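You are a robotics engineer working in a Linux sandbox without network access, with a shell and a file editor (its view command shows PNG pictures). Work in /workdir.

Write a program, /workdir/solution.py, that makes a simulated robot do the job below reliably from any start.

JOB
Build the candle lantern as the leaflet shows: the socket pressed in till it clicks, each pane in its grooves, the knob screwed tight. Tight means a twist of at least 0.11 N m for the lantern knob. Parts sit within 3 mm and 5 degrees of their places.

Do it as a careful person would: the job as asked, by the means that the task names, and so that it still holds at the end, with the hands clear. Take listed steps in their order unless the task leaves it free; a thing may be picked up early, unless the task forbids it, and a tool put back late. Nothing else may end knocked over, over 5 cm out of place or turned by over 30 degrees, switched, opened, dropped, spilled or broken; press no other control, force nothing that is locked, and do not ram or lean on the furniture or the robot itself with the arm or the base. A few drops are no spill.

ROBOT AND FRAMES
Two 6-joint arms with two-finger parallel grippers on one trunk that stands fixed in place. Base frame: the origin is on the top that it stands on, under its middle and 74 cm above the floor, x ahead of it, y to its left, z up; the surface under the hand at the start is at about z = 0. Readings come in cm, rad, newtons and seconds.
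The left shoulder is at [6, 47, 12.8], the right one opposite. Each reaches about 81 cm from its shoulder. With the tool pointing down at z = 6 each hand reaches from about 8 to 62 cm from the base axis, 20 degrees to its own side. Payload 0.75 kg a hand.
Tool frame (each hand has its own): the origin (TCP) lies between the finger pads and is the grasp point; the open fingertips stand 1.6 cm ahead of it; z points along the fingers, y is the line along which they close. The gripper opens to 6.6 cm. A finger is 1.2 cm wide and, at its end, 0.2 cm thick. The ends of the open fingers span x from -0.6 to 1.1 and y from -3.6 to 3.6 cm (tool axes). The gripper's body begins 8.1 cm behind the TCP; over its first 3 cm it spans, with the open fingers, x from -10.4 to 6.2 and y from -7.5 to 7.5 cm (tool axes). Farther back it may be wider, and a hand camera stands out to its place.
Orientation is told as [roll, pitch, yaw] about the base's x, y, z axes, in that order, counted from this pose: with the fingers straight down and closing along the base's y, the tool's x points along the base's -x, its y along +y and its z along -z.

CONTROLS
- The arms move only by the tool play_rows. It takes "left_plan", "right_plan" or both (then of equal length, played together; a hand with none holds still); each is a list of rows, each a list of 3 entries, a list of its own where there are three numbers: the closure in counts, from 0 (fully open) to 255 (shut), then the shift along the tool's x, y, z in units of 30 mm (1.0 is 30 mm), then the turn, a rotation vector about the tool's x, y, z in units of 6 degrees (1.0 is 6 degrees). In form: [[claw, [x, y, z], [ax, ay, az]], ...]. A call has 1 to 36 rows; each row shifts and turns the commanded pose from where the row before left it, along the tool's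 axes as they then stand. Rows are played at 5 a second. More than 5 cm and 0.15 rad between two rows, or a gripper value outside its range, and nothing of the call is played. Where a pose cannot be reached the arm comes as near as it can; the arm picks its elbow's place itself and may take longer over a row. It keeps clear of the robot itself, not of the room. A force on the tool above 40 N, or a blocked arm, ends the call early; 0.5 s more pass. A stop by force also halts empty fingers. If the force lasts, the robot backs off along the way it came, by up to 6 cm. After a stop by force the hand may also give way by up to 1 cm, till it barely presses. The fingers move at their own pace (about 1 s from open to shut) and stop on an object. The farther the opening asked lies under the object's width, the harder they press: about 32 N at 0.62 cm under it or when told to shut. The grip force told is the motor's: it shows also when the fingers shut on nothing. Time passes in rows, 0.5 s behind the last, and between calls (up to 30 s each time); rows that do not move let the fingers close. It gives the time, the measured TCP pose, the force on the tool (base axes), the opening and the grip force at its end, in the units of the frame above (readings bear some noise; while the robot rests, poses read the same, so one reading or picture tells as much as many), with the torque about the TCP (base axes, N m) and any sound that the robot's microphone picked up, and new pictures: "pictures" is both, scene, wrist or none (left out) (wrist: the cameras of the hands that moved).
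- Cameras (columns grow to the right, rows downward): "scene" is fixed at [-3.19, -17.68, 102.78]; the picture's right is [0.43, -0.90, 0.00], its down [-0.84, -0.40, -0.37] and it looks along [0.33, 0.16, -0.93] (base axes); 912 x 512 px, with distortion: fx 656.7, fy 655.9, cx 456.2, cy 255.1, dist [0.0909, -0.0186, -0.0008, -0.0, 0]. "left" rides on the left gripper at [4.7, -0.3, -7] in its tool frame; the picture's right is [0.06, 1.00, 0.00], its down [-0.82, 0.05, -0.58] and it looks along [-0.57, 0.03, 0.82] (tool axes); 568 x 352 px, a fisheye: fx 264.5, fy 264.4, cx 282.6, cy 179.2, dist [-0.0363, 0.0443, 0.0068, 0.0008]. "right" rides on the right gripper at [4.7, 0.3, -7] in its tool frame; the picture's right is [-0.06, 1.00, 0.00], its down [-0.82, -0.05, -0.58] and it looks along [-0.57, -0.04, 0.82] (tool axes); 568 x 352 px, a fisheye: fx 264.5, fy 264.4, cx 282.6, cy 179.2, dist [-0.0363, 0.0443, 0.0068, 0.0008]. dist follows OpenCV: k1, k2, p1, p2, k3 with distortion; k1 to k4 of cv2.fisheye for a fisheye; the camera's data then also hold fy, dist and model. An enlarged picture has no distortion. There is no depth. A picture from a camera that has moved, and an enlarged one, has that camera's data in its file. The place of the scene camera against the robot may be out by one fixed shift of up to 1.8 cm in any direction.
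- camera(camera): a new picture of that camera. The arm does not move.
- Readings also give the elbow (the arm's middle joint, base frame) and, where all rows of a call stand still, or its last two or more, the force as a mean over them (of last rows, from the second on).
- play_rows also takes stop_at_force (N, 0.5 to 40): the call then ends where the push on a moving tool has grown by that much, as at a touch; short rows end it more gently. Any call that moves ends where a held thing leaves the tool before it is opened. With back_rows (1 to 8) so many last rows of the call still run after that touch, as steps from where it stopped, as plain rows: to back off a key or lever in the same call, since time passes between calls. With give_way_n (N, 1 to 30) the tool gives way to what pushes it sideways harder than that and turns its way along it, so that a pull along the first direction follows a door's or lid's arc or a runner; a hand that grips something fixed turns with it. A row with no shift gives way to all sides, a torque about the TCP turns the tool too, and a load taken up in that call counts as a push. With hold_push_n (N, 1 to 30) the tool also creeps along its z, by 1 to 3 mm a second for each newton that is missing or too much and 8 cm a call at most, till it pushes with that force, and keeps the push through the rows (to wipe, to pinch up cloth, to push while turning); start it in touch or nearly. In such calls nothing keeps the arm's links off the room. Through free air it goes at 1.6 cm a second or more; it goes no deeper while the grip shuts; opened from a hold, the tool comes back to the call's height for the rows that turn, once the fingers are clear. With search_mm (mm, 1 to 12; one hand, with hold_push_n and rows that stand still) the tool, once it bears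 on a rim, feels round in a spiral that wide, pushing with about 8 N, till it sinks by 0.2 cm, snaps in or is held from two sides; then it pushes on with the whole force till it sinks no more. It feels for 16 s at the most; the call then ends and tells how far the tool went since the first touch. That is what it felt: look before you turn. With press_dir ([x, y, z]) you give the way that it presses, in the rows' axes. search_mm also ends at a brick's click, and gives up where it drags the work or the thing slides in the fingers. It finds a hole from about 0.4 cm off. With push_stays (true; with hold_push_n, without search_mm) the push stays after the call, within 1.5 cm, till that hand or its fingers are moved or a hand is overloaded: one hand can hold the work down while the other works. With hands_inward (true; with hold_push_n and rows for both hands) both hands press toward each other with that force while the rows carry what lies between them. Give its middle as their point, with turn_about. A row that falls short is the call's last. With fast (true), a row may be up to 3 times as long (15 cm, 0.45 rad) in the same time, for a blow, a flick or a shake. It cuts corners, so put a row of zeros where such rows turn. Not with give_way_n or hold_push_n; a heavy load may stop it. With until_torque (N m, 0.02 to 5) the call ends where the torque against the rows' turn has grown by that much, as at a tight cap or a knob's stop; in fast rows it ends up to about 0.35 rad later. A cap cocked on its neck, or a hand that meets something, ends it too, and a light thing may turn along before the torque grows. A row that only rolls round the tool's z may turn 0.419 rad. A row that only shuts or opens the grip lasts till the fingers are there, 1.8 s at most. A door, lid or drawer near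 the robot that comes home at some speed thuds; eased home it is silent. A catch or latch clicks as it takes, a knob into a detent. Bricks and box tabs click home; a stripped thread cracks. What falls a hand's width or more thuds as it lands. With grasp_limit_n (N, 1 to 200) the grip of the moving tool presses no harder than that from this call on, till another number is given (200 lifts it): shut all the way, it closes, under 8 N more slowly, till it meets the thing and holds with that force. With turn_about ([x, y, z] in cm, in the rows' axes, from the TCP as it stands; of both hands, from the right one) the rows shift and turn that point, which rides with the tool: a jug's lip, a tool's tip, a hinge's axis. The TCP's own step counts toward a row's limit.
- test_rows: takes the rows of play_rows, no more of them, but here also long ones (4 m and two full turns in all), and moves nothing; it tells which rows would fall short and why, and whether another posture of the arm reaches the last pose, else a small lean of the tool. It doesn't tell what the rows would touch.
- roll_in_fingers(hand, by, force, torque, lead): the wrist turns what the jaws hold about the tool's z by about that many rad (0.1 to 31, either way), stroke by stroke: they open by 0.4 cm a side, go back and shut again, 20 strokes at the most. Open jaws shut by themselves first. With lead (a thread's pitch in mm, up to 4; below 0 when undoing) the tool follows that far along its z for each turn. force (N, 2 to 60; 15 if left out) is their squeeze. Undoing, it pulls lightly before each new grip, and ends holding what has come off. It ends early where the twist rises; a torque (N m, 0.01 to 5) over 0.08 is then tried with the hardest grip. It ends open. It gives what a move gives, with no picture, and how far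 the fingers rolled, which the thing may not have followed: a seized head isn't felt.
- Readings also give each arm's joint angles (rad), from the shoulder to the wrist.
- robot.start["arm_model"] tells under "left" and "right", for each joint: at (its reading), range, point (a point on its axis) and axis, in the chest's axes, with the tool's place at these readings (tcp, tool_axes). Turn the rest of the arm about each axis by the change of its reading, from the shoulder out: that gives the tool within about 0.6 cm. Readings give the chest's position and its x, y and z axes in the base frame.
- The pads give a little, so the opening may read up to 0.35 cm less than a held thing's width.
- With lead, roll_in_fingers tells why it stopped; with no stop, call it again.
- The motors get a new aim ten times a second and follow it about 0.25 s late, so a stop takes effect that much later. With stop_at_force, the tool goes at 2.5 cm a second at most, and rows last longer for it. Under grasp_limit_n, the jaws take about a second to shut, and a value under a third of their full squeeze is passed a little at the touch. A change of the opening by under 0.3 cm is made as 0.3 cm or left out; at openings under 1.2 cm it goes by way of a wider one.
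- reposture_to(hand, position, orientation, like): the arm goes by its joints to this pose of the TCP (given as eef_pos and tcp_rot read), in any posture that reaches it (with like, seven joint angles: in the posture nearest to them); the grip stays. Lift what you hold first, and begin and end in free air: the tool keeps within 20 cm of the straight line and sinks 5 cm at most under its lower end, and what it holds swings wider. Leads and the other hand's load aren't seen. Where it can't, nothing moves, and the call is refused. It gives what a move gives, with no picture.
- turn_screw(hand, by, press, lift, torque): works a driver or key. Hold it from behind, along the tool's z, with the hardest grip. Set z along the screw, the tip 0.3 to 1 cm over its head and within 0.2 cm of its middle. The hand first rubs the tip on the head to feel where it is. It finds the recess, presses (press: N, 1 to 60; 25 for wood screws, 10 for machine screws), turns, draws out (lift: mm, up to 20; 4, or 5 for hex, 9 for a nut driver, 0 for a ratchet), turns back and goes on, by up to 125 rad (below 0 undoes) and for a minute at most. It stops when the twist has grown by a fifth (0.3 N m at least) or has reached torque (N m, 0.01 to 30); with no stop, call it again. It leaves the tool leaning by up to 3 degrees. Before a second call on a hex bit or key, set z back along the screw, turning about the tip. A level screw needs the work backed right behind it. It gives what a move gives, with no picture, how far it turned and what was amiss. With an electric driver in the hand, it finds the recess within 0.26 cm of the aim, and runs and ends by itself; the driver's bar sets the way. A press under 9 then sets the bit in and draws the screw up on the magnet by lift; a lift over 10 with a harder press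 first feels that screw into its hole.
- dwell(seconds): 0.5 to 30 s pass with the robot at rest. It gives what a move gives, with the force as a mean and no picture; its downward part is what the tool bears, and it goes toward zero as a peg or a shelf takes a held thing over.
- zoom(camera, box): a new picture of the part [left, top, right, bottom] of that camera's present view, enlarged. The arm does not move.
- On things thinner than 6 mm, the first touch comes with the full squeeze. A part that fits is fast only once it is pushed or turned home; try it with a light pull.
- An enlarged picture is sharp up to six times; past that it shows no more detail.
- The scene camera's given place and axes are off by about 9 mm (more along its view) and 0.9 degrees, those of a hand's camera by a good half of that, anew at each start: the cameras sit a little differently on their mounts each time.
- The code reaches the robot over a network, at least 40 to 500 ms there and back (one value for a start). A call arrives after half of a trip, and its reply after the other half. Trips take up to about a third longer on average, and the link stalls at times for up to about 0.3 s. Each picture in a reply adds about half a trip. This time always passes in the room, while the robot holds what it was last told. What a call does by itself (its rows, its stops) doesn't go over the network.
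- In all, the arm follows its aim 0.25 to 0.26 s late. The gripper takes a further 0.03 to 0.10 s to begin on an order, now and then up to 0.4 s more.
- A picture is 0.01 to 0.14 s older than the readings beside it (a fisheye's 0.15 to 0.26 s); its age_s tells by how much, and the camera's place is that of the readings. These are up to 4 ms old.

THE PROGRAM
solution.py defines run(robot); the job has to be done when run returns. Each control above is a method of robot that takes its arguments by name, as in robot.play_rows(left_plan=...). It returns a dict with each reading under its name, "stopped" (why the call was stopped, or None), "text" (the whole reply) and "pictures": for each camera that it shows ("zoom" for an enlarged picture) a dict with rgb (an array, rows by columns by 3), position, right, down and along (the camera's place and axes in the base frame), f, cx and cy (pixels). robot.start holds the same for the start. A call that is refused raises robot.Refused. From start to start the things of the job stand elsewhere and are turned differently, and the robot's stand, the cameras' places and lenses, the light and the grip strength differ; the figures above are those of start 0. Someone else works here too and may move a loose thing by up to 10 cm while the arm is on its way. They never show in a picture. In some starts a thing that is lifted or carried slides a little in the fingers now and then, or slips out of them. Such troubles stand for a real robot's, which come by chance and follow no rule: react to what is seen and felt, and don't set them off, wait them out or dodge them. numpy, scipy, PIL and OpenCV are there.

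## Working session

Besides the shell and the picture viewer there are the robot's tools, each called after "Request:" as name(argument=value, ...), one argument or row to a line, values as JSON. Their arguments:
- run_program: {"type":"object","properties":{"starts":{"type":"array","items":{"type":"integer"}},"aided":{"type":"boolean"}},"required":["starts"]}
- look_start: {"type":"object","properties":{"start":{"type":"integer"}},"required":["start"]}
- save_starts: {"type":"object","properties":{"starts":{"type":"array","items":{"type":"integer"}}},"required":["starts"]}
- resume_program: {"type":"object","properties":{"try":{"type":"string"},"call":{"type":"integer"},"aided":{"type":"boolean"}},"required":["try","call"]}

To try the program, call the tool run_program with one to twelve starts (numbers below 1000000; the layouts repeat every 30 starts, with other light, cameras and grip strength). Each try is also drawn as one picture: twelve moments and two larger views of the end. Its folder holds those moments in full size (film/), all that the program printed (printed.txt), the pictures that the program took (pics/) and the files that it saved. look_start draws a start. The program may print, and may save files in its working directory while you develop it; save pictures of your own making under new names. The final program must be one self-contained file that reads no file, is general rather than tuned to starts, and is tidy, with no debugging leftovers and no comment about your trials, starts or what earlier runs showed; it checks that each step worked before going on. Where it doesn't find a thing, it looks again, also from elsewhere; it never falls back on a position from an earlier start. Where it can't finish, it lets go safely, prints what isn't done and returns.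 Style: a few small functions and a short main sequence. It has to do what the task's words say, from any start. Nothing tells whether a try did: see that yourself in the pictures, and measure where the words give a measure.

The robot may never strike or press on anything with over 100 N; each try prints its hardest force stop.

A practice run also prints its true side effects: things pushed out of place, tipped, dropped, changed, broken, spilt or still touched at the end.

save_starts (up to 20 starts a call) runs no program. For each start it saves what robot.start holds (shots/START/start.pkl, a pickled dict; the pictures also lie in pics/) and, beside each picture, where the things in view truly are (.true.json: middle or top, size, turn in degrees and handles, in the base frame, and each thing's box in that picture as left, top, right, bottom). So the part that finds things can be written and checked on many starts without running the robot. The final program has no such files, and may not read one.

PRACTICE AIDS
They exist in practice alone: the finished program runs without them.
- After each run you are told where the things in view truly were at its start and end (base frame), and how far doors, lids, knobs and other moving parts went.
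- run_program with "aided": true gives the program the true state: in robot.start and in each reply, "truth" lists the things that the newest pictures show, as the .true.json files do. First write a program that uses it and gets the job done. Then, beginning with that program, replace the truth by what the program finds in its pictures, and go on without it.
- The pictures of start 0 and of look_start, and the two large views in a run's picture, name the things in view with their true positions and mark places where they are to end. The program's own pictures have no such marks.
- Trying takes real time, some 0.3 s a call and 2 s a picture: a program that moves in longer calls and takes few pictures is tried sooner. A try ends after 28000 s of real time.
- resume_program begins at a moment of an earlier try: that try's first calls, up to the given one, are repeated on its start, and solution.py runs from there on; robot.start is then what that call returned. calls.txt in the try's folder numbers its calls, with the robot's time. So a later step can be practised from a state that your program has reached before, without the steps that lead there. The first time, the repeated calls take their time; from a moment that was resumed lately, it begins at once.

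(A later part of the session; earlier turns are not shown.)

```bash
cd /workdir; ls; wc -l lantern.py; cat solution.py
```

```text
__pycache__
core.py
dev.py
devrun.py
lantern.py
pics
runs
shots
solution.py
start0
tmp
vis.py
1122 lantern.py
import sys; sys.path.insert(0, '/workdir')
from devrun import dev
def run(robot):
    dev(robot)
```

```bash
cd /workdir; sed -n 1,420p lantern.py
```

```text
"""Builds the candle lantern. Lengths are in cm; poses are 4x4 matrices in the base frame."""
from collections import namedtuple
from functools import cached_property, lru_cache

import cv2
import numpy as np
from scipy.spatial.transform import Rotation

QUARTER = np.pi / 2
DOWN = np.diag([-1.0, 1.0, -1.0])


class Trouble(Exception):
    """A step did not work out."""


# ---------------------------------------------------------------- geometry

def frame(p=(0, 0, 0), R=np.eye(3)):
    T = np.eye(4)
    T[:3, :3], T[:3, 3] = R, p
    return T


def rot(v):
    return cv2.Rodrigues(np.array(v, float))[0]


def rotvec(T):
    return Rotation.from_matrix(T[:3, :3]).as_rotvec()


def spin(yaw, p=(0, 0, 0)):
    return frame(p, rot([0, 0, yaw]))


def tool(p, yaw=0.0, lean=0.0):
    return frame(p, rot([0, 0, yaw]) @ rot([0, lean, 0]) @ DOWN)


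def inv(T):
    return frame(-T[:3, :3].T @ T[:3, 3], T[:3, :3].T)


def apply(T, P):
    return np.asarray(P, float) @ T[:3, :3].T + T[:3, 3]


def place(T, pieces):
    return [apply(T, piece) for piece in pieces]


def raised(T, dz):
    return frame((0, 0, dz)) @ T


def nudged(T, step):
    return frame(T[:3, 3] + step[:3], rot(step[3:]) @ T[:3, :3])


def offset(T, start):
    return np.r_[T[:3, 3] - start[:3, 3], rotvec(T @ inv(start))]


def heading(T):
    return np.arctan2(-T[0, 1], T[1, 1])


def upright(T):
    return spin(heading(T), T[:3, 3])


def norm(v):
    return np.linalg.norm(v, axis=-1)


def wrap(angle):
    return (angle + np.pi) % (2 * np.pi) - np.pi


# ---------------------------------------------------------------- the kit

def block(hx, hy, z0, z1, x=0.0, y=0.0):
    return np.array([[x + a * hx, y + b * hy, z] for a in (-1, 1) for b in (-1, 1) for z in (z0, z1)])


def turned(*profile):
    a = np.arange(48) * np.pi / 24
    return np.vstack([np.c_[r * np.cos(a), r * np.sin(a), np.full(48, z)] for r, z in profile])


def fingers(gap, up=0.0):
    """Both fingers in the tool frame, from that far above their tips."""
    one = np.array([[x, gap / 2 + y, 1.6 - s] for s in (up, 6.8)
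                    for x in (-0.24 - 0.338 * s, 0.74 + 0.22 * s) for y in (0.089 * s, 0.22 + 0.393 * s)])
    return [one, one * [1, -1, 1]]


# A tone weighs log(red, green, blue) so that the part is brighter than what lies behind it.
BLUE, BRASS, RED, AMBER, PALE, DARK = (-1, 0, 1), (0, 1, -1), (2, -2, 0), (3, -2, -1), (-1.5, 0, 1.5), (0, -1, 0)
# A colour is a range of log(red / green), log(blue / green) and log(green), less those of the table.
LIGHT_BLUE = (-0.6, 0.3, -0.9), (-0.27, 0.7, 0.9)
WOOD = (-0.09, -0.14, -0.9), (0.09, 0.14, 0.6)
HOLE = (-9, -9, -9), (9, 9, -0.85)
ROW = (np.arange(4) - 1.5) * 4.6

# pieces: convex hulls or four-cornered faces, from the middle of the foot; sides: turns that look alike; grasp: where the TCP goes
Part = namedtuple("Part", "pieces tone colour sides grasp width", defaults=(1, None, 0))
PARTS = {
    "base": Part([block(5.6, 5.6, 0, 2.2)], BLUE, LIGHT_BLUE, 4, (0.25, 3.83, 3.0), 3.55),
    "socket": Part([turned((2.1, 0), (2.1, 2.6))], BRASS, ((-0.1, -2, -2), (0.5, -0.42, 1)), 24, (0.25, 0, 3.05), 4.2),
    "candle": Part([turned((1.8, 0), (1.8, 5))], PALE, ((-0.27, 0.1, -0.2), (-0.07, 0.36, 1)), 24, (0.25, 0, 4.7), 3.6),
    "post": Part([block(0.8, 0.8, 0, 10)], BLUE, LIGHT_BLUE, 1, (0.25, 0, 9.7), 1.6),
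    "pane": Part([block(3.55, 0.15, 0, 7.8), block(3.55, 0.15, 0, 7.8)[1::2]], AMBER, None, 2, (-0.25, 0, 7.6), 0.3),
    "crown": Part([block(5.6, 1.465, 0, 1.8, y=s) for s in (-4.135, 4.135)]
                  + [block(1.465, 5.6, 0, 1.8, x=s) for s in (-4.135, 4.135)], BLUE, LIGHT_BLUE, 4, (0.25, 4.135, 2.0), 2.93),
    "roof": Part([np.vstack([block(5.2, 5.2, 0.6, 0.8), block(1.6, 1.6, 2.5, 2.6)]), turned((1.6, 2.6), (1.6, 4.45))],
                 DARK, ((-0.33, 0.15, -2), (-0.1, 0.45, -0.45)), 4, (0.25, 0, 4.6), 3.2),
    "cowl": Part([turned((2.5, 0), (2.5, 0.1), (0.8, 0.9)), turned((0.8, 0.9), (0.8, 1.6))],
                 RED, ((0.13, -0.6, -1.6), (0.6, 0.05, 0.8)), 24, (0.25, 0, 2.45), 1.6),
    "knob": Part([turned((0.8, 0), (0.8, 0.7)), turned((1.27, 0.7), (1.27, 1.8), (0.75, 2.3))],
                 BRASS, ((0, -1.3, -1), (0.24, -0.2, 1)), 24, (0, 0, 2.3), 2.6),
    "posts": Part([block(0.8, 0.8, 2, 10.5, y=y) for y in ROW], BLUE, LIGHT_BLUE),
    "panes": Part([block(3.55, 0.15, 2, 8.3, y=y) for y in ROW], RED, ((0.12, -1, -1), (0.6, -0.1, 0.4))),
}
POSTS, PANES = ([f"{kind} {k + 1}" for k in range(4)] for kind in ("post", "pane"))
PARTS.update({name: PARTS[name[:4]] for name in POSTS + PANES})
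LOOSE = ("base", "socket", "candle", "crown", "roof", "cowl", "knob")
RACKS = {"posts": block(1.6, 9.2, 0, 2), "panes": block(4.8, 9.2, 0, 2)}

# The leaflet's steps: the part, its seat from the foot of the base, and how far above that it first meets the lantern.
STEPS = ([("socket", frame((0, 0, 1.1)), 1.1), ("candle", frame((0, 0, 1.25)), 2.45)]
         + [(name, spin(k * QUARTER) @ frame((4, -4, 1.0)), 1.2) for k, name in enumerate(POSTS)]
         + [(name, spin(k * QUARTER) @ frame((0, -4, 2.2)), 8.8) for k, name in enumerate(PANES)]
         + [("crown", frame((0, 0, 10.2)), 0.8), ("roof", frame((0, 0, 11.35)), 0.6),
            ("cowl", frame((0, 0, 16.0)), 2.1), ("knob", frame((0, 0, 18.0)), 0.15)])

# How far beside its seat a part is held for a look at it and at the lantern.
ASIDE = {"candle": 9, "crown": 9, "roof": 9, "cowl": 11}


# ---------------------------------------------------------------- seeing

def sample(image, u, outside=0.0):
    grid = np.ascontiguousarray(u, np.float32).reshape(len(u), -1, 2)
    values = cv2.remap(image, grid, None, cv2.INTER_LINEAR, borderValue=[outside] * 4)
    return values.reshape(u.shape[:-1] + image.shape[2:])


def within(colours, colour):
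    return np.all((colours > colour[0]) & (colours < colour[1]), axis=-1)


class View:
    """A picture, the pose of its camera and the pieces that hide a part of it."""

    def __init__(self, picture, camera, hidden=()):
        self.picture, self.camera, self.hidden = picture, camera, list(hidden)
        self.log = np.log(picture["rgb"].astype(np.float32) + 6)

    def pixels(self, P):
        x, y, z = apply(inv(self.camera), P).T
        lens = self.picture
        if lens.get("model") == "fisheye":
            r = np.hypot(x, y) + 1e-9
            angle = np.minimum(np.arctan2(r, z), 1.5)
            scale = angle * np.polyval(np.r_[lens["dist"][::-1], 1], angle ** 2) / r
        else:
            scale = 1 / np.maximum(z, 0.5)
        return np.c_[lens["f"] * x * scale + lens["cx"], lens.get("fy", lens["f"]) * y * scale + lens["cy"]]

    def contour(self, piece):
        """Points along the silhouette of a convex piece, with their pixels and outward normals."""
        hull = cv2.convexHull(self.pixels(piece).astype(np.float32), returnPoints=False).ravel()
        ring = piece[np.r_[hull, hull[0]]]
        along = np.r_[0, np.cumsum(np.minimum(norm(np.diff(self.pixels(ring), axis=0)), 600))]
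        s = np.linspace(0, along[-1], max(24, int(along[-1] / 4)), endpoint=False) + 0.5
        P, ahead = (np.column_stack([np.interp(s + d, along, c) for c in ring.T]) for d in (0, 0.01))
        u = self.pixels(P)
        tangent = self.pixels(ahead) - u
        return P, u, np.c_[tangent[:, 1], -tangent[:, 0]] / (norm(tangent)[:, None] + 1e-12)

    def mask(self, pieces, grow=0):
        mask = np.zeros(self.log.shape[:2], np.uint8)
        for piece in pieces:
            cv2.fillPoly(mask, [np.round(self.contour(piece)[1] * 8).astype(np.int32)], 1, shift=3)
        return cv2.dilate(mask, np.ones((2 * grow + 1,) * 2, np.uint8))

    def outline(self, pieces, blocked):
        """The silhouette of several pieces together with the rims of their faces, and the share of it that is in sight."""
        contours = [self.contour(piece) for piece in pieces]
        P, u, n = (np.vstack(c) for c in zip(*contours))
        face = np.repeat([len(piece) == 4 for piece in pieces], [len(contour[0]) for contour in contours])
        outer = face | (sample(self.mask(pieces), u + 2.5 * n) == 0)
        keep = outer & (sample(blocked, u, 1) == 0)
        return P[keep], u[keep], n[keep], keep.sum() / max(outer.sum(), 1)

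    @cached_property
    def chroma(self):
        return cv2.GaussianBlur(self.log @ np.float32([[1, 0, 0], [-1, -1, 1], [0, 1, 0]]), (0, 0), 0.7)

    @cached_property
    def wood(self):
        bare = within(self.chroma, ((0.2, -0.57, 3.8), (0.4, -0.31, 6)))
        return np.median(self.chroma[bare], axis=0) if bare.any() else np.float32([0.3, -0.44, 4.8])

    @lru_cache(maxsize=2)
    def shade(self, tone):
        """The picture in one tone. For the see-through panes, the grain of dark patches is subdued."""
        shade = (np.log(self.picture["rgb"] + np.float32(40)) if tone == AMBER else self.log) @ np.float32(tone)
        return cv2.GaussianBlur(np.minimum(shade, 0.45 - self.wood[1]) if tone == BRASS else shade, (0, 0), 1.0)

    def shows(self, colour):
        return within(self.chroma - self.wood, colour)

    def on_plane(self, image, grid):
        u = self.pixels(grid.reshape(-1, 3)).reshape(*grid.shape[:2], 2)
        return sample(np.uint8(image) & (1 - self.mask(self.hidden, 2)), u)


def search(view, shade, blocked, pieces, T, reach, turns):
    """The shift over the table and the turn at which an outline meets the most edges."""
    step = np.clip(norm(np.diff(view.pixels(T[:3, 3] + np.eye(3)[:2] * reach / 17), axis=0))[0], 1, 20)
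    slope = np.dstack(np.gradient(cv2.GaussianBlur(shade, (0, 0), step / 1.5))[::-1]) * (1 - blocked[..., None]) * (1 + step)
    shifts = np.mgrid[-reach:reach:25j, -reach:reach:25j, 0:1].reshape(3, -1).T
    most, best = 0, T
    for G in (T @ spin(turn) for turn in turns):
        P, _, n, _ = view.outline(place(G, pieces), blocked * 0)
        if len(P) >= 10:
            few = slice(None, None, len(P) // 80 + 1)
            u = view.pixels((P[few, None] + shifts).reshape(-1, 3)).reshape(-1, len(shifts), 2)
            votes = np.clip(-(sample(slope, u) * n[few, None]).sum(2), -0.1, 0.2).mean(0)
            if votes.max() > most:
                most, best = votes.max(), frame(shifts[votes.argmax()]) @ G
    return best


def edges(shade, u, n, span):
    """The steepest fall of the shade along each normal, and whether it is a clear one."""
    s = np.arange(-span - 2, span + 3)
    profile = sample(shade, u[:, None] + s[:, None] * n[:, None])
    fall = (profile[:, :-2] - profile[:, 2:]) / 2
    i, k = (fall * np.exp(-(s[1:-1] / span) ** 2 / 2))[:, 1:-1].argmax(1) + 1, np.arange(len(u))
    a, b, c = fall[k, i - 1], fall[k, i], fall[k, i + 1]
    distance = s[i + 1] + np.clip((a - c) / np.minimum(a - 2 * b + c, -1e-6) / 2, -1, 1)
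    return u + distance[:, None] * n, (b > 0.03) & (b >= a) & (b >= c)


def fit(view, pieces, tone, T, spread, reach=0, turns=(0,), hidden=()):
    """Lays the outline of a model on the picture. Gives its pose and the shares of it that match and are in sight."""
    shade, blocked = view.shade(tone), view.mask(view.hidden + list(hidden), 4)
    blocked[:3] = blocked[-3:] = blocked[:, :3] = blocked[:, -3:] = 1
    if reach:
        T = search(view, shade, blocked, pieces, T, reach, turns)
    start, prior = T, 1 / np.array(spread) ** 2
    for span in (14, 8, 5, 3, 3):
        P, u, n, seen = view.outline(place(T, pieces), blocked)
        if len(P) < 10:
            return T, 0.0, 0.0
        edge, clear = edges(shade, u, n, span)
        P, alike = apply(inv(T), P), n @ n.T > 0.75
        weight, even = 1, 60 / np.maximum(alike.sum(1), 8)
        if len(pieces[-1]) == 4:  # a thin plate is placed by its short ends
            weight = even = 60 / np.maximum((alike & (abs(n @ u.T - (n * u).sum(1)[:, None]) < 20)).sum(1), 4)

        def miss(T):
            return ((view.pixels(apply(T, P)) - edge) * n).sum(1)
        for _ in range(4):
            r = miss(T)
            J = np.array([(miss(nudged(T, e * 1e-4)) - r) / 1e-4 for e in np.eye(6)]).T
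            w = clear * weight / (1 + (4 * r / span) ** 2) / (span / 3) ** 2
            T = nudged(T, -np.linalg.solve(J.T @ (J * w[:, None]) + np.diag(prior), J.T @ (w * r) + prior * offset(T, start)))
    slack = max(1.2, 0.035 * view.picture["f"] / norm(apply(T, P.mean(0)) - view.camera[:3, 3]))
    return T, np.average(clear & (abs(miss(T)) < slack), weights=even), seen


def best_fit(view, pieces, tone, guesses, spread, merit=lambda T: 0, **options):
    """The fit that matches best, of those from several guesses. The first guess is favoured."""
    fits = [fit(view, pieces, tone, T, spread, **options) for T in guesses]
    return max(fits, key=lambda f: f[1] + merit(f[0]) - min(norm(offset(f[0], guesses[0]) * [0.15, 0.15, 0.25, 1, 1, 1]), 0.15))


def weakest(view, part, T):
    """How well the piece of a part matches that matches worst."""
    return min(np.prod(fit(view, [piece], part.tone, T, [0.3, 0.3, 0.3, 0.05, 0.01, 0.02], 0.6)[1:]) for piece in part.pieces)


def ending(view, pane):
    """How sharply the streak of a pane that is seen edge-on ends where its outline does."""
    u, patch, total = view.contour(pane)[1], np.mgrid[-2:3, 1:9].reshape(2, -1).T, 0
    for way in (1, -1):
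        end = u[way * u[:, 1] > max(way * u[:, 1]) - 2].mean(0) + np.array([[0, 0], [-15, 0], [15, 0]])[:, None]
        fall = sample(view.shade(AMBER), end - way * patch) - sample(view.shade(AMBER), end + way * patch)
        total += min(fall.mean(1) @ [2, -1, -1], 0.4)
    return total


def likeness(view, name, T):
    """How well the colours inside, around and at the middle of an outline suit the part."""
    part, free = PARTS[name], view.mask(view.hidden, 3) == 0
    pieces, own, wood = place(T, part.pieces), view.shows(part.colour), view.shows(WOOD)

    def share(of, region):
        return of[region & free].mean() if (region & free).any() else 0.5
    score = share(own, view.mask(pieces) > 0) * share(wood, view.mask(pieces, 7) > view.mask(pieces, 3))
    if name in ("base", "crown"):
        score *= share(wood if name == "crown" else ~wood, view.mask(place(T, [block(1, 1, 1, 1.1)])) > 0)
    if name == "knob":
        score *= np.exp(-25 * share(view.shows(HOLE), view.mask(place(T, [turned((0.7, 1), (0.7, 2))])) > 0))
    return score


def sightings(view, name):
    """Scores and poses of the patches in a view that could be the part."""
    part, corners = PARTS[name], np.vstack(PARTS[name].pieces)
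    grid = np.mgrid[-36:36:0.25, -36:36:0.25, 0:1][..., 0].transpose(1, 2, 0) + np.r_[view.camera[:2, 3], corners[:, 2].mean()]
    shown, size = np.float32(view.on_plane(view.shows(part.colour), grid)), np.int32(4 * np.ptp(corners, axis=0)[1::-1])
    fill = cv2.GaussianBlur(3 * cv2.blur(shown, size) - 3 * cv2.blur(shown, size + 12), (0, 0), 1.5)
    peaks = (fill > 0.2) & (fill == cv2.dilate(fill, np.ones((13, 13))))
    found = []
    for middle in grid[peaks][np.argsort(-fill[peaks])[:5]]:
        T, match, seen = fit(view, part.pieces, part.tone, frame(middle * [1, 1, 0]),
                             [2, 2, 0.7, 0.04, 0.04, 0.1], 3, np.arange(12 if part.sides == 4 else 1) * QUARTER / 12)
        if seen > 0.5:
            found.append((match * seen ** 0.5 * likeness(view, name, T) * np.exp(-(T[2, 3] / 2.5) ** 2), T))
    return found


# ---------------------------------------------------------------- an arm

JOINTS = [0, 1, 3, 4, 5, 6]
WRIST = (0, 0, -20)
FRICTION = np.array([1.5, 12, 8, 3, 4, 3.5]) / 1000


class Arm:
    """Moves one arm along joint paths, making up for its friction and for the lean of its wrist."""

    def __init__(self, robot, name, obstacles):
        self.robot, self.name, self.side, self.obstacles = robot, name, 1 if name == "left" else -1, obstacles
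        model, chest = robot.start["arm_model"][name], np.array(robot.start["chest position"])
        self.axes = np.array(model["axis"])[JOINTS]
        self.axes /= norm(self.axes)[:, None]
        self.points = np.array(model["point"])[JOINTS] + chest
        self.q0, self.limits = np.array(model["at"])[JOINTS], np.array(model["range"])[JOINTS]
        self.T0 = frame(model["tcp"] + chest, Rotation.from_matrix(np.array(model["tool_axes"]).T).as_matrix())
        self.shoulder, self.lens = self.points[1], robot.start["pictures"][name]
        self.claw, self.way, self.load, self.heard = 0, np.zeros(6), [], ""
        self.lean, self.baseline, self.mark = np.zeros(3), 10.0, None
        self.read(robot.start)
        self.aim = self.q
        axes = Rotation.from_matrix(np.c_[self.lens["right"], self.lens["down"], self.lens["along"]]).as_matrix()
        self.eye = inv(self.T) @ frame(self.lens["position"], axes)

    def read(self, reply):
        self.reply, self.gap, self.push = reply, reply[self.name + "_finger_gap"], reply[self.name + "_wrist_force"][2]
        self.heard += str(reply.get("heard", ""))
        told = frame(reply[self.name + "_eef_pos"], Rotation.from_euler("xyz", reply[self.name + "_tcp_rot"]).as_matrix() @ DOWN)
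        self.q = np.array(reply[self.name + "_joint angles"])[JOINTS]
        T, J = self.chain(self.q)
        self.q = self.q + np.linalg.solve(J.T @ J + 1e-3 * np.eye(6), J.T @ offset(told, T))

    def chain(self, q):
        T, axes, points = np.eye(4), [], []
        for axis, point, angle in zip(self.axes, self.points, q - self.q0):
            axes.append(T[:3, :3] @ axis)
            points.append(apply(T, point))
            T = T @ frame(point - rot(axis * angle) @ point, rot(axis * angle))
        T = T @ self.T0
        return T, np.c_[np.cross(axes, T[:3, 3] - np.array(points)), axes].T

    def pose(self, q):
        T, J = self.chain(q)
        return nudged(T, np.r_[0, 0, 0, J[3:, 3:] @ self.lean])

    @property
    def T(self):
        return self.pose(self.q)

    def ik(self, goal, q):
        for _ in range(25):
            T, J = self.chain(q)
            error = offset(goal, nudged(T, np.r_[0, 0, 0, J[3:, 3:] @ self.lean]))
            if norm(error[:3]) < 0.003 and norm(error[3:]) < 1e-4:
                return q if np.all((q > self.limits[:, 0] + 0.05) & (q < self.limits[:, 1] - 0.05)) else None
            step = np.linalg.lstsq(J, error, rcond=None)[0]
            q = q + step / max(1, abs(step).max() / 0.4)
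        return None

    def bearing(self, T):
        return np.arctan2(*(T[:2, 3] - self.shoulder[:2])[::-1])

    def level(self, T, again=False):
        """Learns the lean of the wrist from the seen pose of a level thing, and gives that pose anew.
        If the thing is seen again, the shift that it seems to have made tells the twist of the wrist."""
        seen, axes = inv(self.T) @ T, self.chain(self.q)[1][3:, 3:]
        for _ in range(3):
            error, tilts = np.cross((self.T @ seen)[:3, 2], [0, 0, 1])[:2], axes[:2, :2]
            self.lean[:2] += np.linalg.solve(tilts.T @ tilts + 0.01 * np.eye(2), tilts.T @ error)
        if again:
            way, shift = np.array([self.T, self.T @ seen])[:, :2, 3] - self.mark
            self.baseline = 0.8 * self.baseline + way @ way
            if norm(shift) < 0.15 * norm(way):
                self.lean[2] += (way[0] * shift[1] - way[1] * shift[0]) / self.baseline * axes[2, 2]
        self.mark = np.array([self.T, self.T @ seen])[:, :2, 3]
        return upright(self.T @ seen)

    def play(self, commands):
        """Plays a list of joint commands as rows. Tells whether they ran to their end."""
        rows = []
        for a, b in zip([self.aim] + commands, commands):
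            step = offset(self.chain(b)[0], self.chain(a)[0])
            poses = [self.chain(q)[0] for q in np.linspace(a, b, 2 + int(max(norm(step[:3]) / 4.5, norm(step[3:]) / 0.14)))]
            steps = [inv(before) @ after for before, after in zip(poses, poses[1:])]
            rows += [[self.claw, list(s[:3, 3] / 3), list(rotvec(s) / np.radians(6))] for s in steps]
        self.aim = commands[-1]
        for i in range(0, len(rows), 36):
            self.read(self.robot.play_rows(**{self.name + "_plan": rows[i:i + 36]}))
            if self.reply["stopped"] or "out of reach" in self.reply["text"]:
                self.aim = self.q
```

```bash
cd /workdir; sed -n 420,780p lantern.py
```

```text
                self.aim = self.q
                if "left the tool" in str(self.reply["stopped"]):
                    self.load = []
                    raise Trouble("a part slipped from the fingers")
                return False
        return True

    def follow(self, path, trust=1.0):
        """Leads each joint by its friction; that share of the miss that is trusted is made up for from now on."""
        commands = []
        for a, b in zip([self.q] + path, path):
            self.way = np.where(abs(b - a) > 1e-4, np.sign(b - a), self.way)
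            commands.append(b + self.way * FRICTION)
        if self.play(commands + commands[-1:]):
            self.aim = self.aim + trust * (self.q - path[-1])
        elif trust:
            raise Trouble("the arm did not get through")

    def joints(self, poses):
        path = [self.q]
        for T in poses:
            path.append(self.ik(T, path[-1]))
            if path[-1] is None:
                raise Trouble("a pose is out of reach")
        return path[1:]

    def move(self, goal, pace=2.5, trust=1.0):
        step = offset(goal, self.T)
        self.follow(self.joints(nudged(self.T, s * step) for s in eased(max(norm(step[:3]) / pace, norm(step[3:]) / 0.1))), trust)

    def roll(self, T):
        return wrap(heading(T) - self.bearing(T))

    def stretch(self, T):
        return norm(apply(T, WRIST) - self.shoulder)

    def drawn_in(self, T, limit=58.0):
        """The pose, shifted along the arm as far as it takes to reach it."""
        *out, up = apply(T, WRIST) - self.shoulder
        reach = np.clip(norm(out), 19, np.sqrt(limit ** 2 - up ** 2))
        return frame(np.r_[np.multiply(out, reach / norm(out) - 1), 0]) @ T

    def route(self, goal, height):
        """Poses that lead up, across and round the mast, and down to the goal."""
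        limit = max(58, self.stretch(self.T), self.stretch(goal))
        up, down = ([T] + [self.drawn_in(raised(T, s * rise), limit) for s in eased(abs(rise) / 2.5) if rise > 0]
                    for T in (self.T, goal) for rise in [height - T[2, 3]])
        a, b = (np.r_[T[:3, 3], self.roll(T), rotvec(spin(-heading(T)) @ T @ frame(R=DOWN))] for T in (up[-1], down[-1]))
        across = []
        for s in eased(max(norm(b[:3] - a[:3]) / 3, norm(b[3:] - a[3:]) / 0.1)):
            p, turn = (a + s * (b - a))[:3], (a + np.clip(1.4 * s - 0.2, 0, 1) * (b - a))[3:]
            p[:2] *= 1 + max(18 / norm(p[:2]) - 1, 0) * min(1, 5 * s, 5 * (1 - s))
            across.append(self.drawn_in(spin(self.bearing(frame(p)) + turn[0], p) @ frame(R=rot(turn[1:]) @ DOWN), limit))
        return up[1:], across[:-1], down[::-1]

    def travel(self, goal):
        """Goes by the lowest route that keeps clear of all things, also of one that has been moved unseen."""
        tops, lowest = self.obstacles(), 9.5 + max([1.6] + [piece[:, 2].max() for piece in self.load])
        options = []
        for height in np.arange(lowest, 33, 2.5):
            up, across, down = self.route(goal, height)
            cost = sum(max(2.5 - self.clearance(tops, T), 0) ** 2 for T in across) + height / 50
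            options.append((cost + 8 * any(self.ik(T, self.q) is None for T in up[-1:]), up + across + down))
            if options[-1][0] < 1:
                break
        self.follow(self.joints(min(options, key=lambda option: option[0])[1]))

    def clearance(self, tops, G, gap=None):
        """The distance from the hand and its load, coming down to the pose G, to the nearest of these points."""
        half = (self.gap if gap is None else gap) / 2
        P = apply(inv(G), tops[norm(tops[:, :2] - G[:2, 3]) < 16])
        boxes = [block(1.1, half + 1, 0, 1.6, 0.2), block(2.3, half + 2.6, -2, -1.2), block(2, 3, -6, -5.8, 5),
                 block(3, 7.8, -8, -7.8), block(5.3, 4, -9, -8.1, -5.3)] + self.load
        return min(norm(np.maximum(np.maximum(box.min(0) - (0, 0, 99) - P, P - box.max(0)), 0)).min(initial=9) for box in boxes)

    def strain(self, G, tops, gap=None):
        """What speaks against working at the pose G: a stretched or folded arm, a wound-up wrist, things in the way."""
        stretch, roll = self.stretch(raised(G, 4)), self.roll(G)
        if stretch > 59.6 or abs(roll) > 2.8:
            return 1000 + stretch
        folded = min(15.3 + 4 * abs(roll + 0.12 * self.side), 19.3) - norm((apply(G, (0, 0, -7)) - self.shoulder)[:2])
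        return (max(stretch - 55, 0) ** 2 / 2 + stretch / 50 + 12 * max(folded, 0) + roll ** 2 / 4
                + 8 * max(2 - self.clearance(tops, G, gap), 0) ** 2)

    def land(self, goal, tolerance=0.05, limit=99):
        """Comes down on the goal from the same side each time, until it is met or the push passes the limit."""
        for attempt in range(10):
            start, end = self.joints([raised(goal, 1.2), goal]) + np.array([[0.008, 0, 0, 0.015, 0, 0.015], [0] * 6])
            self.follow([(self.q + start) / 2, start, start] + list(np.linspace(start, end, 4)[1:]), max(1 / (1 + attempt), 0.3))
            if self.misplaced(goal) < tolerance + attempt * 0.006 or self.push > limit:
                break

    def sink(self, z):
        """Goes on straight down from a landing, to that height."""
        step = self.joints([raised(self.T, z - self.T[2, 3])])[0] - self.q
        self.play(list(self.aim + np.outer([0.25, 0.5, 0.75, 1, 1], step)))

    def misplaced(self, goal):
        """How far to the side the low points of the load, or the TCP, are from where they would be at the goal."""
        P = np.vstack(self.load + [np.zeros((0 if self.load else 1, 3))])
        P = P[P[:, 2] > P[:, 2].max() - 0.7]
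        return norm((apply(self.T, P) - apply(goal, P))[:, :2]).max()

    def grip(self, gap):
        self.claw = float(np.clip(255 * (1 - gap / 6.6), 0, 255))
        self.play([self.aim])

    def view(self, picture, q=None):
        T = self.pose(self.q if q is None else q)
        return View(picture, T @ self.eye, place(T, fingers(self.gap)))

    def look(self, pieces=None):
        """The whole picture, or an enlarged one of these pieces."""
        if pieces is None:
            return self.view(self.robot.camera(camera=self.name)["pictures"][self.name])
        u, size = self.view(self.lens).pixels(np.vstack(pieces)), self.lens["rgb"].shape[1::-1]
        middle, half = (u.min(0) + u.max(0)) / 2, np.maximum(np.ptp(u, axis=0) / 2 + 25, 70)
        corner = np.clip(middle - half, 0, np.subtract(size, 140))
        box = np.r_[corner, np.clip(middle + half, corner + 140, size)].astype(int).tolist()
        return self.view(self.robot.zoom(camera=self.name, box=box)["pictures"]["zoom"])

    def calibrate(self):
        """Finds where the camera truly sits from the outline of the fingers."""
        self.grip(3.3)
        for x, y in ((26, 25), (20, 18), (32, 30), (18, 28)):
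            self.travel(tool((x, y * self.side, 26), -self.side * QUARTER / 2))
            view = self.look(place(self.T, [block(2, 4, 1, 2)]))
            for reach in (1.8, 0, 0):
                view.hidden = place(self.T, fingers(self.gap, 4.5))
                T, match, _ = fit(view, fingers(self.gap), DARK, self.T, [0.5, 0.5, 0.5, 0.002, 0.002, 0.003], reach)
                view.camera = self.T @ inv(T) @ view.camera
            if match > 0.85:
                self.eye = inv(self.T) @ view.camera
                return self.grip(6.6)
        raise Trouble("the fingers are not seen")

    def park(self):
        self.travel(tool((26, 55 * self.side, 30), -self.side * QUARTER / 2))


def eased(length):
    s = np.linspace(0, 1, int(length) + 3)[1:]
    return s / 2 + (1 - np.cos(np.pi * s)) / 4


# ---------------------------------------------------------------- the table

CELL = 0.5
GRID = np.mgrid[-15:75:CELL, -80:60:CELL, 0:1][..., 0].transpose(1, 2, 0)
MAST = turned((2.8, 0), (2.8, 80))
SURVEY = {"left": (38, 28, 18, 8), "right": (-9, -20, -31, -42, -53, -64)}


def stamp(heights, pieces, grow=0):
    """Enters the tops of these pieces in a height map."""
    for piece in pieces:
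        cells = np.zeros(heights.shape, np.uint8)
        cv2.fillConvexPoly(cells, cv2.convexHull(np.int32(np.round((piece - GRID[0, 0])[:, 1::-1] / CELL))), 1)
        heights = np.maximum(heights, cv2.dilate(cells, np.ones((2 * int(grow / CELL) + 1,) * 2)) * piece[:, 2].max())
    return heights


def room(taken):
    return cv2.distanceTransform(np.uint8(~taken), cv2.DIST_L2, 5) * CELL


def turns_of(name):
    return [spin(2 * np.pi * k / PARTS[name].sides) for k in range(PARTS[name].sides)]


def on_table(T):
    return spin(heading(T), T[:3, 3] * [1, 1, 0])


class Table:
    """Finds the things on the table and keeps track of them."""

    def __init__(self, robot):
        self.arms = self.left, self.right = Arm(robot, "left", self.tops), Arm(robot, "right", self.tops)
        self.where, self.built, self.failed, self.busy, self.site, self.source = {}, {}, [], None, None, None
        self.fixed = stamp(np.full(GRID.shape[:2], 0.0), [MAST])

    def use(self, arm):
        if self.busy not in (None, arm):
            self.busy.park()
        self.busy = arm
        return arm

    def sweep(self, x=25, shift=0):
        shots = []
        for arm in self.arms:
            self.use(arm).grip(6.6)
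            for y in SURVEY[arm.name]:
                arm.travel(arm.drawn_in(tool((x, y + shift, 32), -arm.side * QUARTER), 59.5))
                shots.append((arm, arm.look().picture, arm.q))
        return shots

    def spotted(self, views, name):
        """Notes the best sighting of a part, if there is one. One on top of another thing counts for less."""
        others = self.tops([name])[:, :2]
        found = [(score * (1 if name in RACKS or norm(others - T[:2, 3]).min() > 0.6 else 0.6), T)
                 for view in views for score, T in sightings(view, name)]
        score, T = max(found, key=lambda f: f[0], default=(0, None))
        if score > 0.3:
            self.where[name] = on_table(T)
        return score > 0.3

    def recognise(self, shots, names):
        """Notes these parts and gives the views. While one is missing, more shots are taken from elsewhere."""
        for track in ((36, 5), (18, -5), None):
            views = [arm.view(picture, q) for arm, picture, q in shots]
            names = [name for name in names if not self.spotted(views, name)]
            if not names:
                return views
            if track:
                shots += self.sweep(*track)
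        raise Trouble(f"no sight of the {names[0]}")

    def chart(self, shots):
        """Notes all parts. Whatever else is not bare table is taken to rise steeply from its rim."""
        bare = np.zeros(GRID.shape[:2], bool)
        for view in self.recognise(shots, tuple(RACKS) + LOOSE):
            wood = cv2.erode(np.uint8(view.shows(WOOD)), np.ones((3, 3)))
            bare |= (view.on_plane(wood, GRID) > 0) & (norm(GRID[..., :2] - view.camera[:2, 3]) < 48)
        bare |= stamp(self.fixed * 0, self.pieces(self.where), 3) > 0
        heights = np.minimum(3 * room(bare), 27) * cv2.morphologyEx(np.uint8(~bare), cv2.MORPH_OPEN, np.ones((5, 5)))
        self.fixed = stamp(heights, [MAST])

    def measure_rack(self, rack, side=0):
        """Looks closely at a rack, which from afar may have been taken for one shifted by a slot."""
        arm, part, was = self.use(self.left), PARTS[rack], self.where[rack]
        guesses = [was @ frame((x, y, 0)) for x in (0, -3, 3) for y in (0, -4.6, 4.6)]
        for back in (0, 4, -4):
            arm.travel(arm.drawn_in(tool(was[:3, 3] + (0, 0, 23), heading(was)) @ frame((back, side, 0))))
            view = arm.look([piece for T in guesses for piece in place(T, part.pieces)])
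            fits = [fit(view, part.pieces, part.tone, T, [1, 1, 1, 0.05, 0.05, 0.1], 2.3, (-0.1, 0, 0.1)) for T in guesses]
            score, T = max(((match * seen + weakest(view, part, T), T) for T, match, seen in fits), key=lambda f: f[0])
            if score > 0.6:
                self.where[rack] = arm.level(T, again=side < 0) if side else on_table(T)
                return
        raise Trouble(f"no sight of the {rack}")

    def measure_roof(self, side):
        """Measures the roof with the right hand, from above and that far to the side."""
        arm = self.use(self.right)
        for tries_left in (2, 1, 0):
            T = self.where["roof"]
            arm.travel(arm.drawn_in(tool(T[:3, 3] + (0, 0, 21), arm.bearing(T)) @ frame((0, side, 0))))
            self.spotted([arm.look()], "roof")
            try:
                self.where["roof"] = arm.level(self.measure(arm, "roof"), again=side < 0)
                return
            except Trouble:
                if not tries_left:
                    raise
                self.find_again(arm, "roof")

    def explore(self):
        """Charts the table. Each hand looks at a level thing from two sides, to learn the lean and the twist of its wrist."""
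        self.right.park()
        for arm in self.arms:
            self.use(arm).calibrate()
        shots = self.sweep()
        self.chart(shots)
        for side in (4, -4):
            self.measure_roof(side)
        for side in (4, -4):
            self.measure_rack("posts", side)
        self.chart(shots)
        for rack in RACKS:
            self.measure_rack(rack)
            T = self.where.pop(rack)
            self.fixed = stamp(self.fixed, [apply(T, RACKS[rack])])
            self.where.update({f"{rack[:-1]} {4 - k}": T @ frame((0, y, 0.5)) for k, y in enumerate(ROW)})

    def pieces(self, names):
        return [piece for name in names for piece in place(self.where[name], PARTS[name].pieces)]

    def lantern(self, names=None):
        """The pieces of the parts built so far, from the foot of the base."""
        return [piece for name in (self.built if names is None else names) for piece in place(self.built[name], PARTS[name].pieces)]

    def heights(self, without=()):
        pieces = self.pieces(set(self.where) - set(without))
        return stamp(self.fixed, pieces + (place(self.where["base"], self.lantern()) if self.built and "base" not in without else []))

    def tops(self, without=()):
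        heights = self.heights(without)
        return np.c_[GRID[heights > 0][:, :2], heights[heights > 0]]

    def measure(self, arm, name, reach=2.5):
        """Looks closely at a part where it is thought to be. With no reach, it has been measured just before."""
        part, was = PARTS[name], self.where[name]
        racked = name not in LOOSE
        pieces = [np.maximum(piece, (-9, -9, 1.5)) for piece in part.pieces] if racked else part.pieces
        view = arm.look(place(was, pieces))
        flat = reach and part.sides == 4
        spread = [1, 1, 1, 0.05, 0.05, 0.1] if flat else [1, 1, 0.3, 0.01, 0.01, 0.05] if racked else [1, 1, 0.2, 0.003, 0.003, 0.003]
        T, match, seen = fit(view, pieces, part.tone, was, spread, reach, np.arange(-2, 3) * 0.06 if flat else (0,))
        if racked:
            guesses = [frame(np.r_[T[:2, 3], was[2, 3]], was[:3, :3]) @ frame((x, 0, 0)) for x in (0, -0.5, 0.5, -1, 1, -1.5, 1.5)]
            T, match, seen = best_fit(view, pieces, part.tone, guesses, spread, reach=0.5)
        if match < 0.4 or seen < 0.3 or abs(T[2, 3] - was[2, 3]) > 1.5 or (reach and not racked and likeness(view, name, T) < 0.3):
            raise Trouble(f"the {name} is not where it was")
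        self.where[name] = upright(T)
        return T

    def find_again(self, arm, name):
        """Looks for a part around where it was, then all over the table."""
        arm.grip(6.6)
        was = self.where[name]
        for turn in (0, 1.2, -1.2):
            arm.travel(arm.drawn_in(tool(was[:3, 3] + (0, 0, 27), arm.bearing(was) + turn)))
            if self.spotted([arm.look()], name):
                return
        self.recognise(self.sweep(), [name])


# ---------------------------------------------------------------- carrying

def radius(name):
    return norm(np.vstack(PARTS[name].pieces)[:, :2]).max()


def opening(name):
    return min(PARTS[name].width + (1.3 if PARTS[name].tone == BLUE else 2), 6.6)


def hold_as(arm, name, held):
    arm.held, arm.load = held, place(held, PARTS[name].pieces)


def take(arm, name, T, hold):
    """Comes down round a part at T and closes the hand on it."""
    goal = T @ hold
    arm.move(goal, 1, trust=0)
    if abs(arm.T[2, 3] - goal[2, 3]) > 0.1:
        arm.move(raised(goal, np.clip(goal[2, 3] - arm.T[2, 3], -0.3, 0.3)), trust=0)
    if arm.T[2, 3] > goal[2, 3] + 0.5:
        raise Trouble("the fingers landed on something")
    arm.grip(0)
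    if not holds(arm, name):
        raise Trouble("the hand is empty")
    seen = inv(arm.T) @ T
    hold_as(arm, name, frame((seen[0, 3], inv(hold)[1, 3], seen[2, 3]), inv(hold)[:3, :3]))


def holds(arm, name):
    return arm.claw == 255 and -0.45 < arm.gap - PARTS[name].width < 0.25 and arm.gap > 0.08


def let_go(arm, name):
    arm.grip(opening(name))
    arm.load = []


class Porter(Table):
    """Fetches parts with either hand."""

    def best_grasp(self, name, arms, detour=0):
        """The arm and the pose of its hand on the part that suit best. All but an upright left hand cost the detour."""
```

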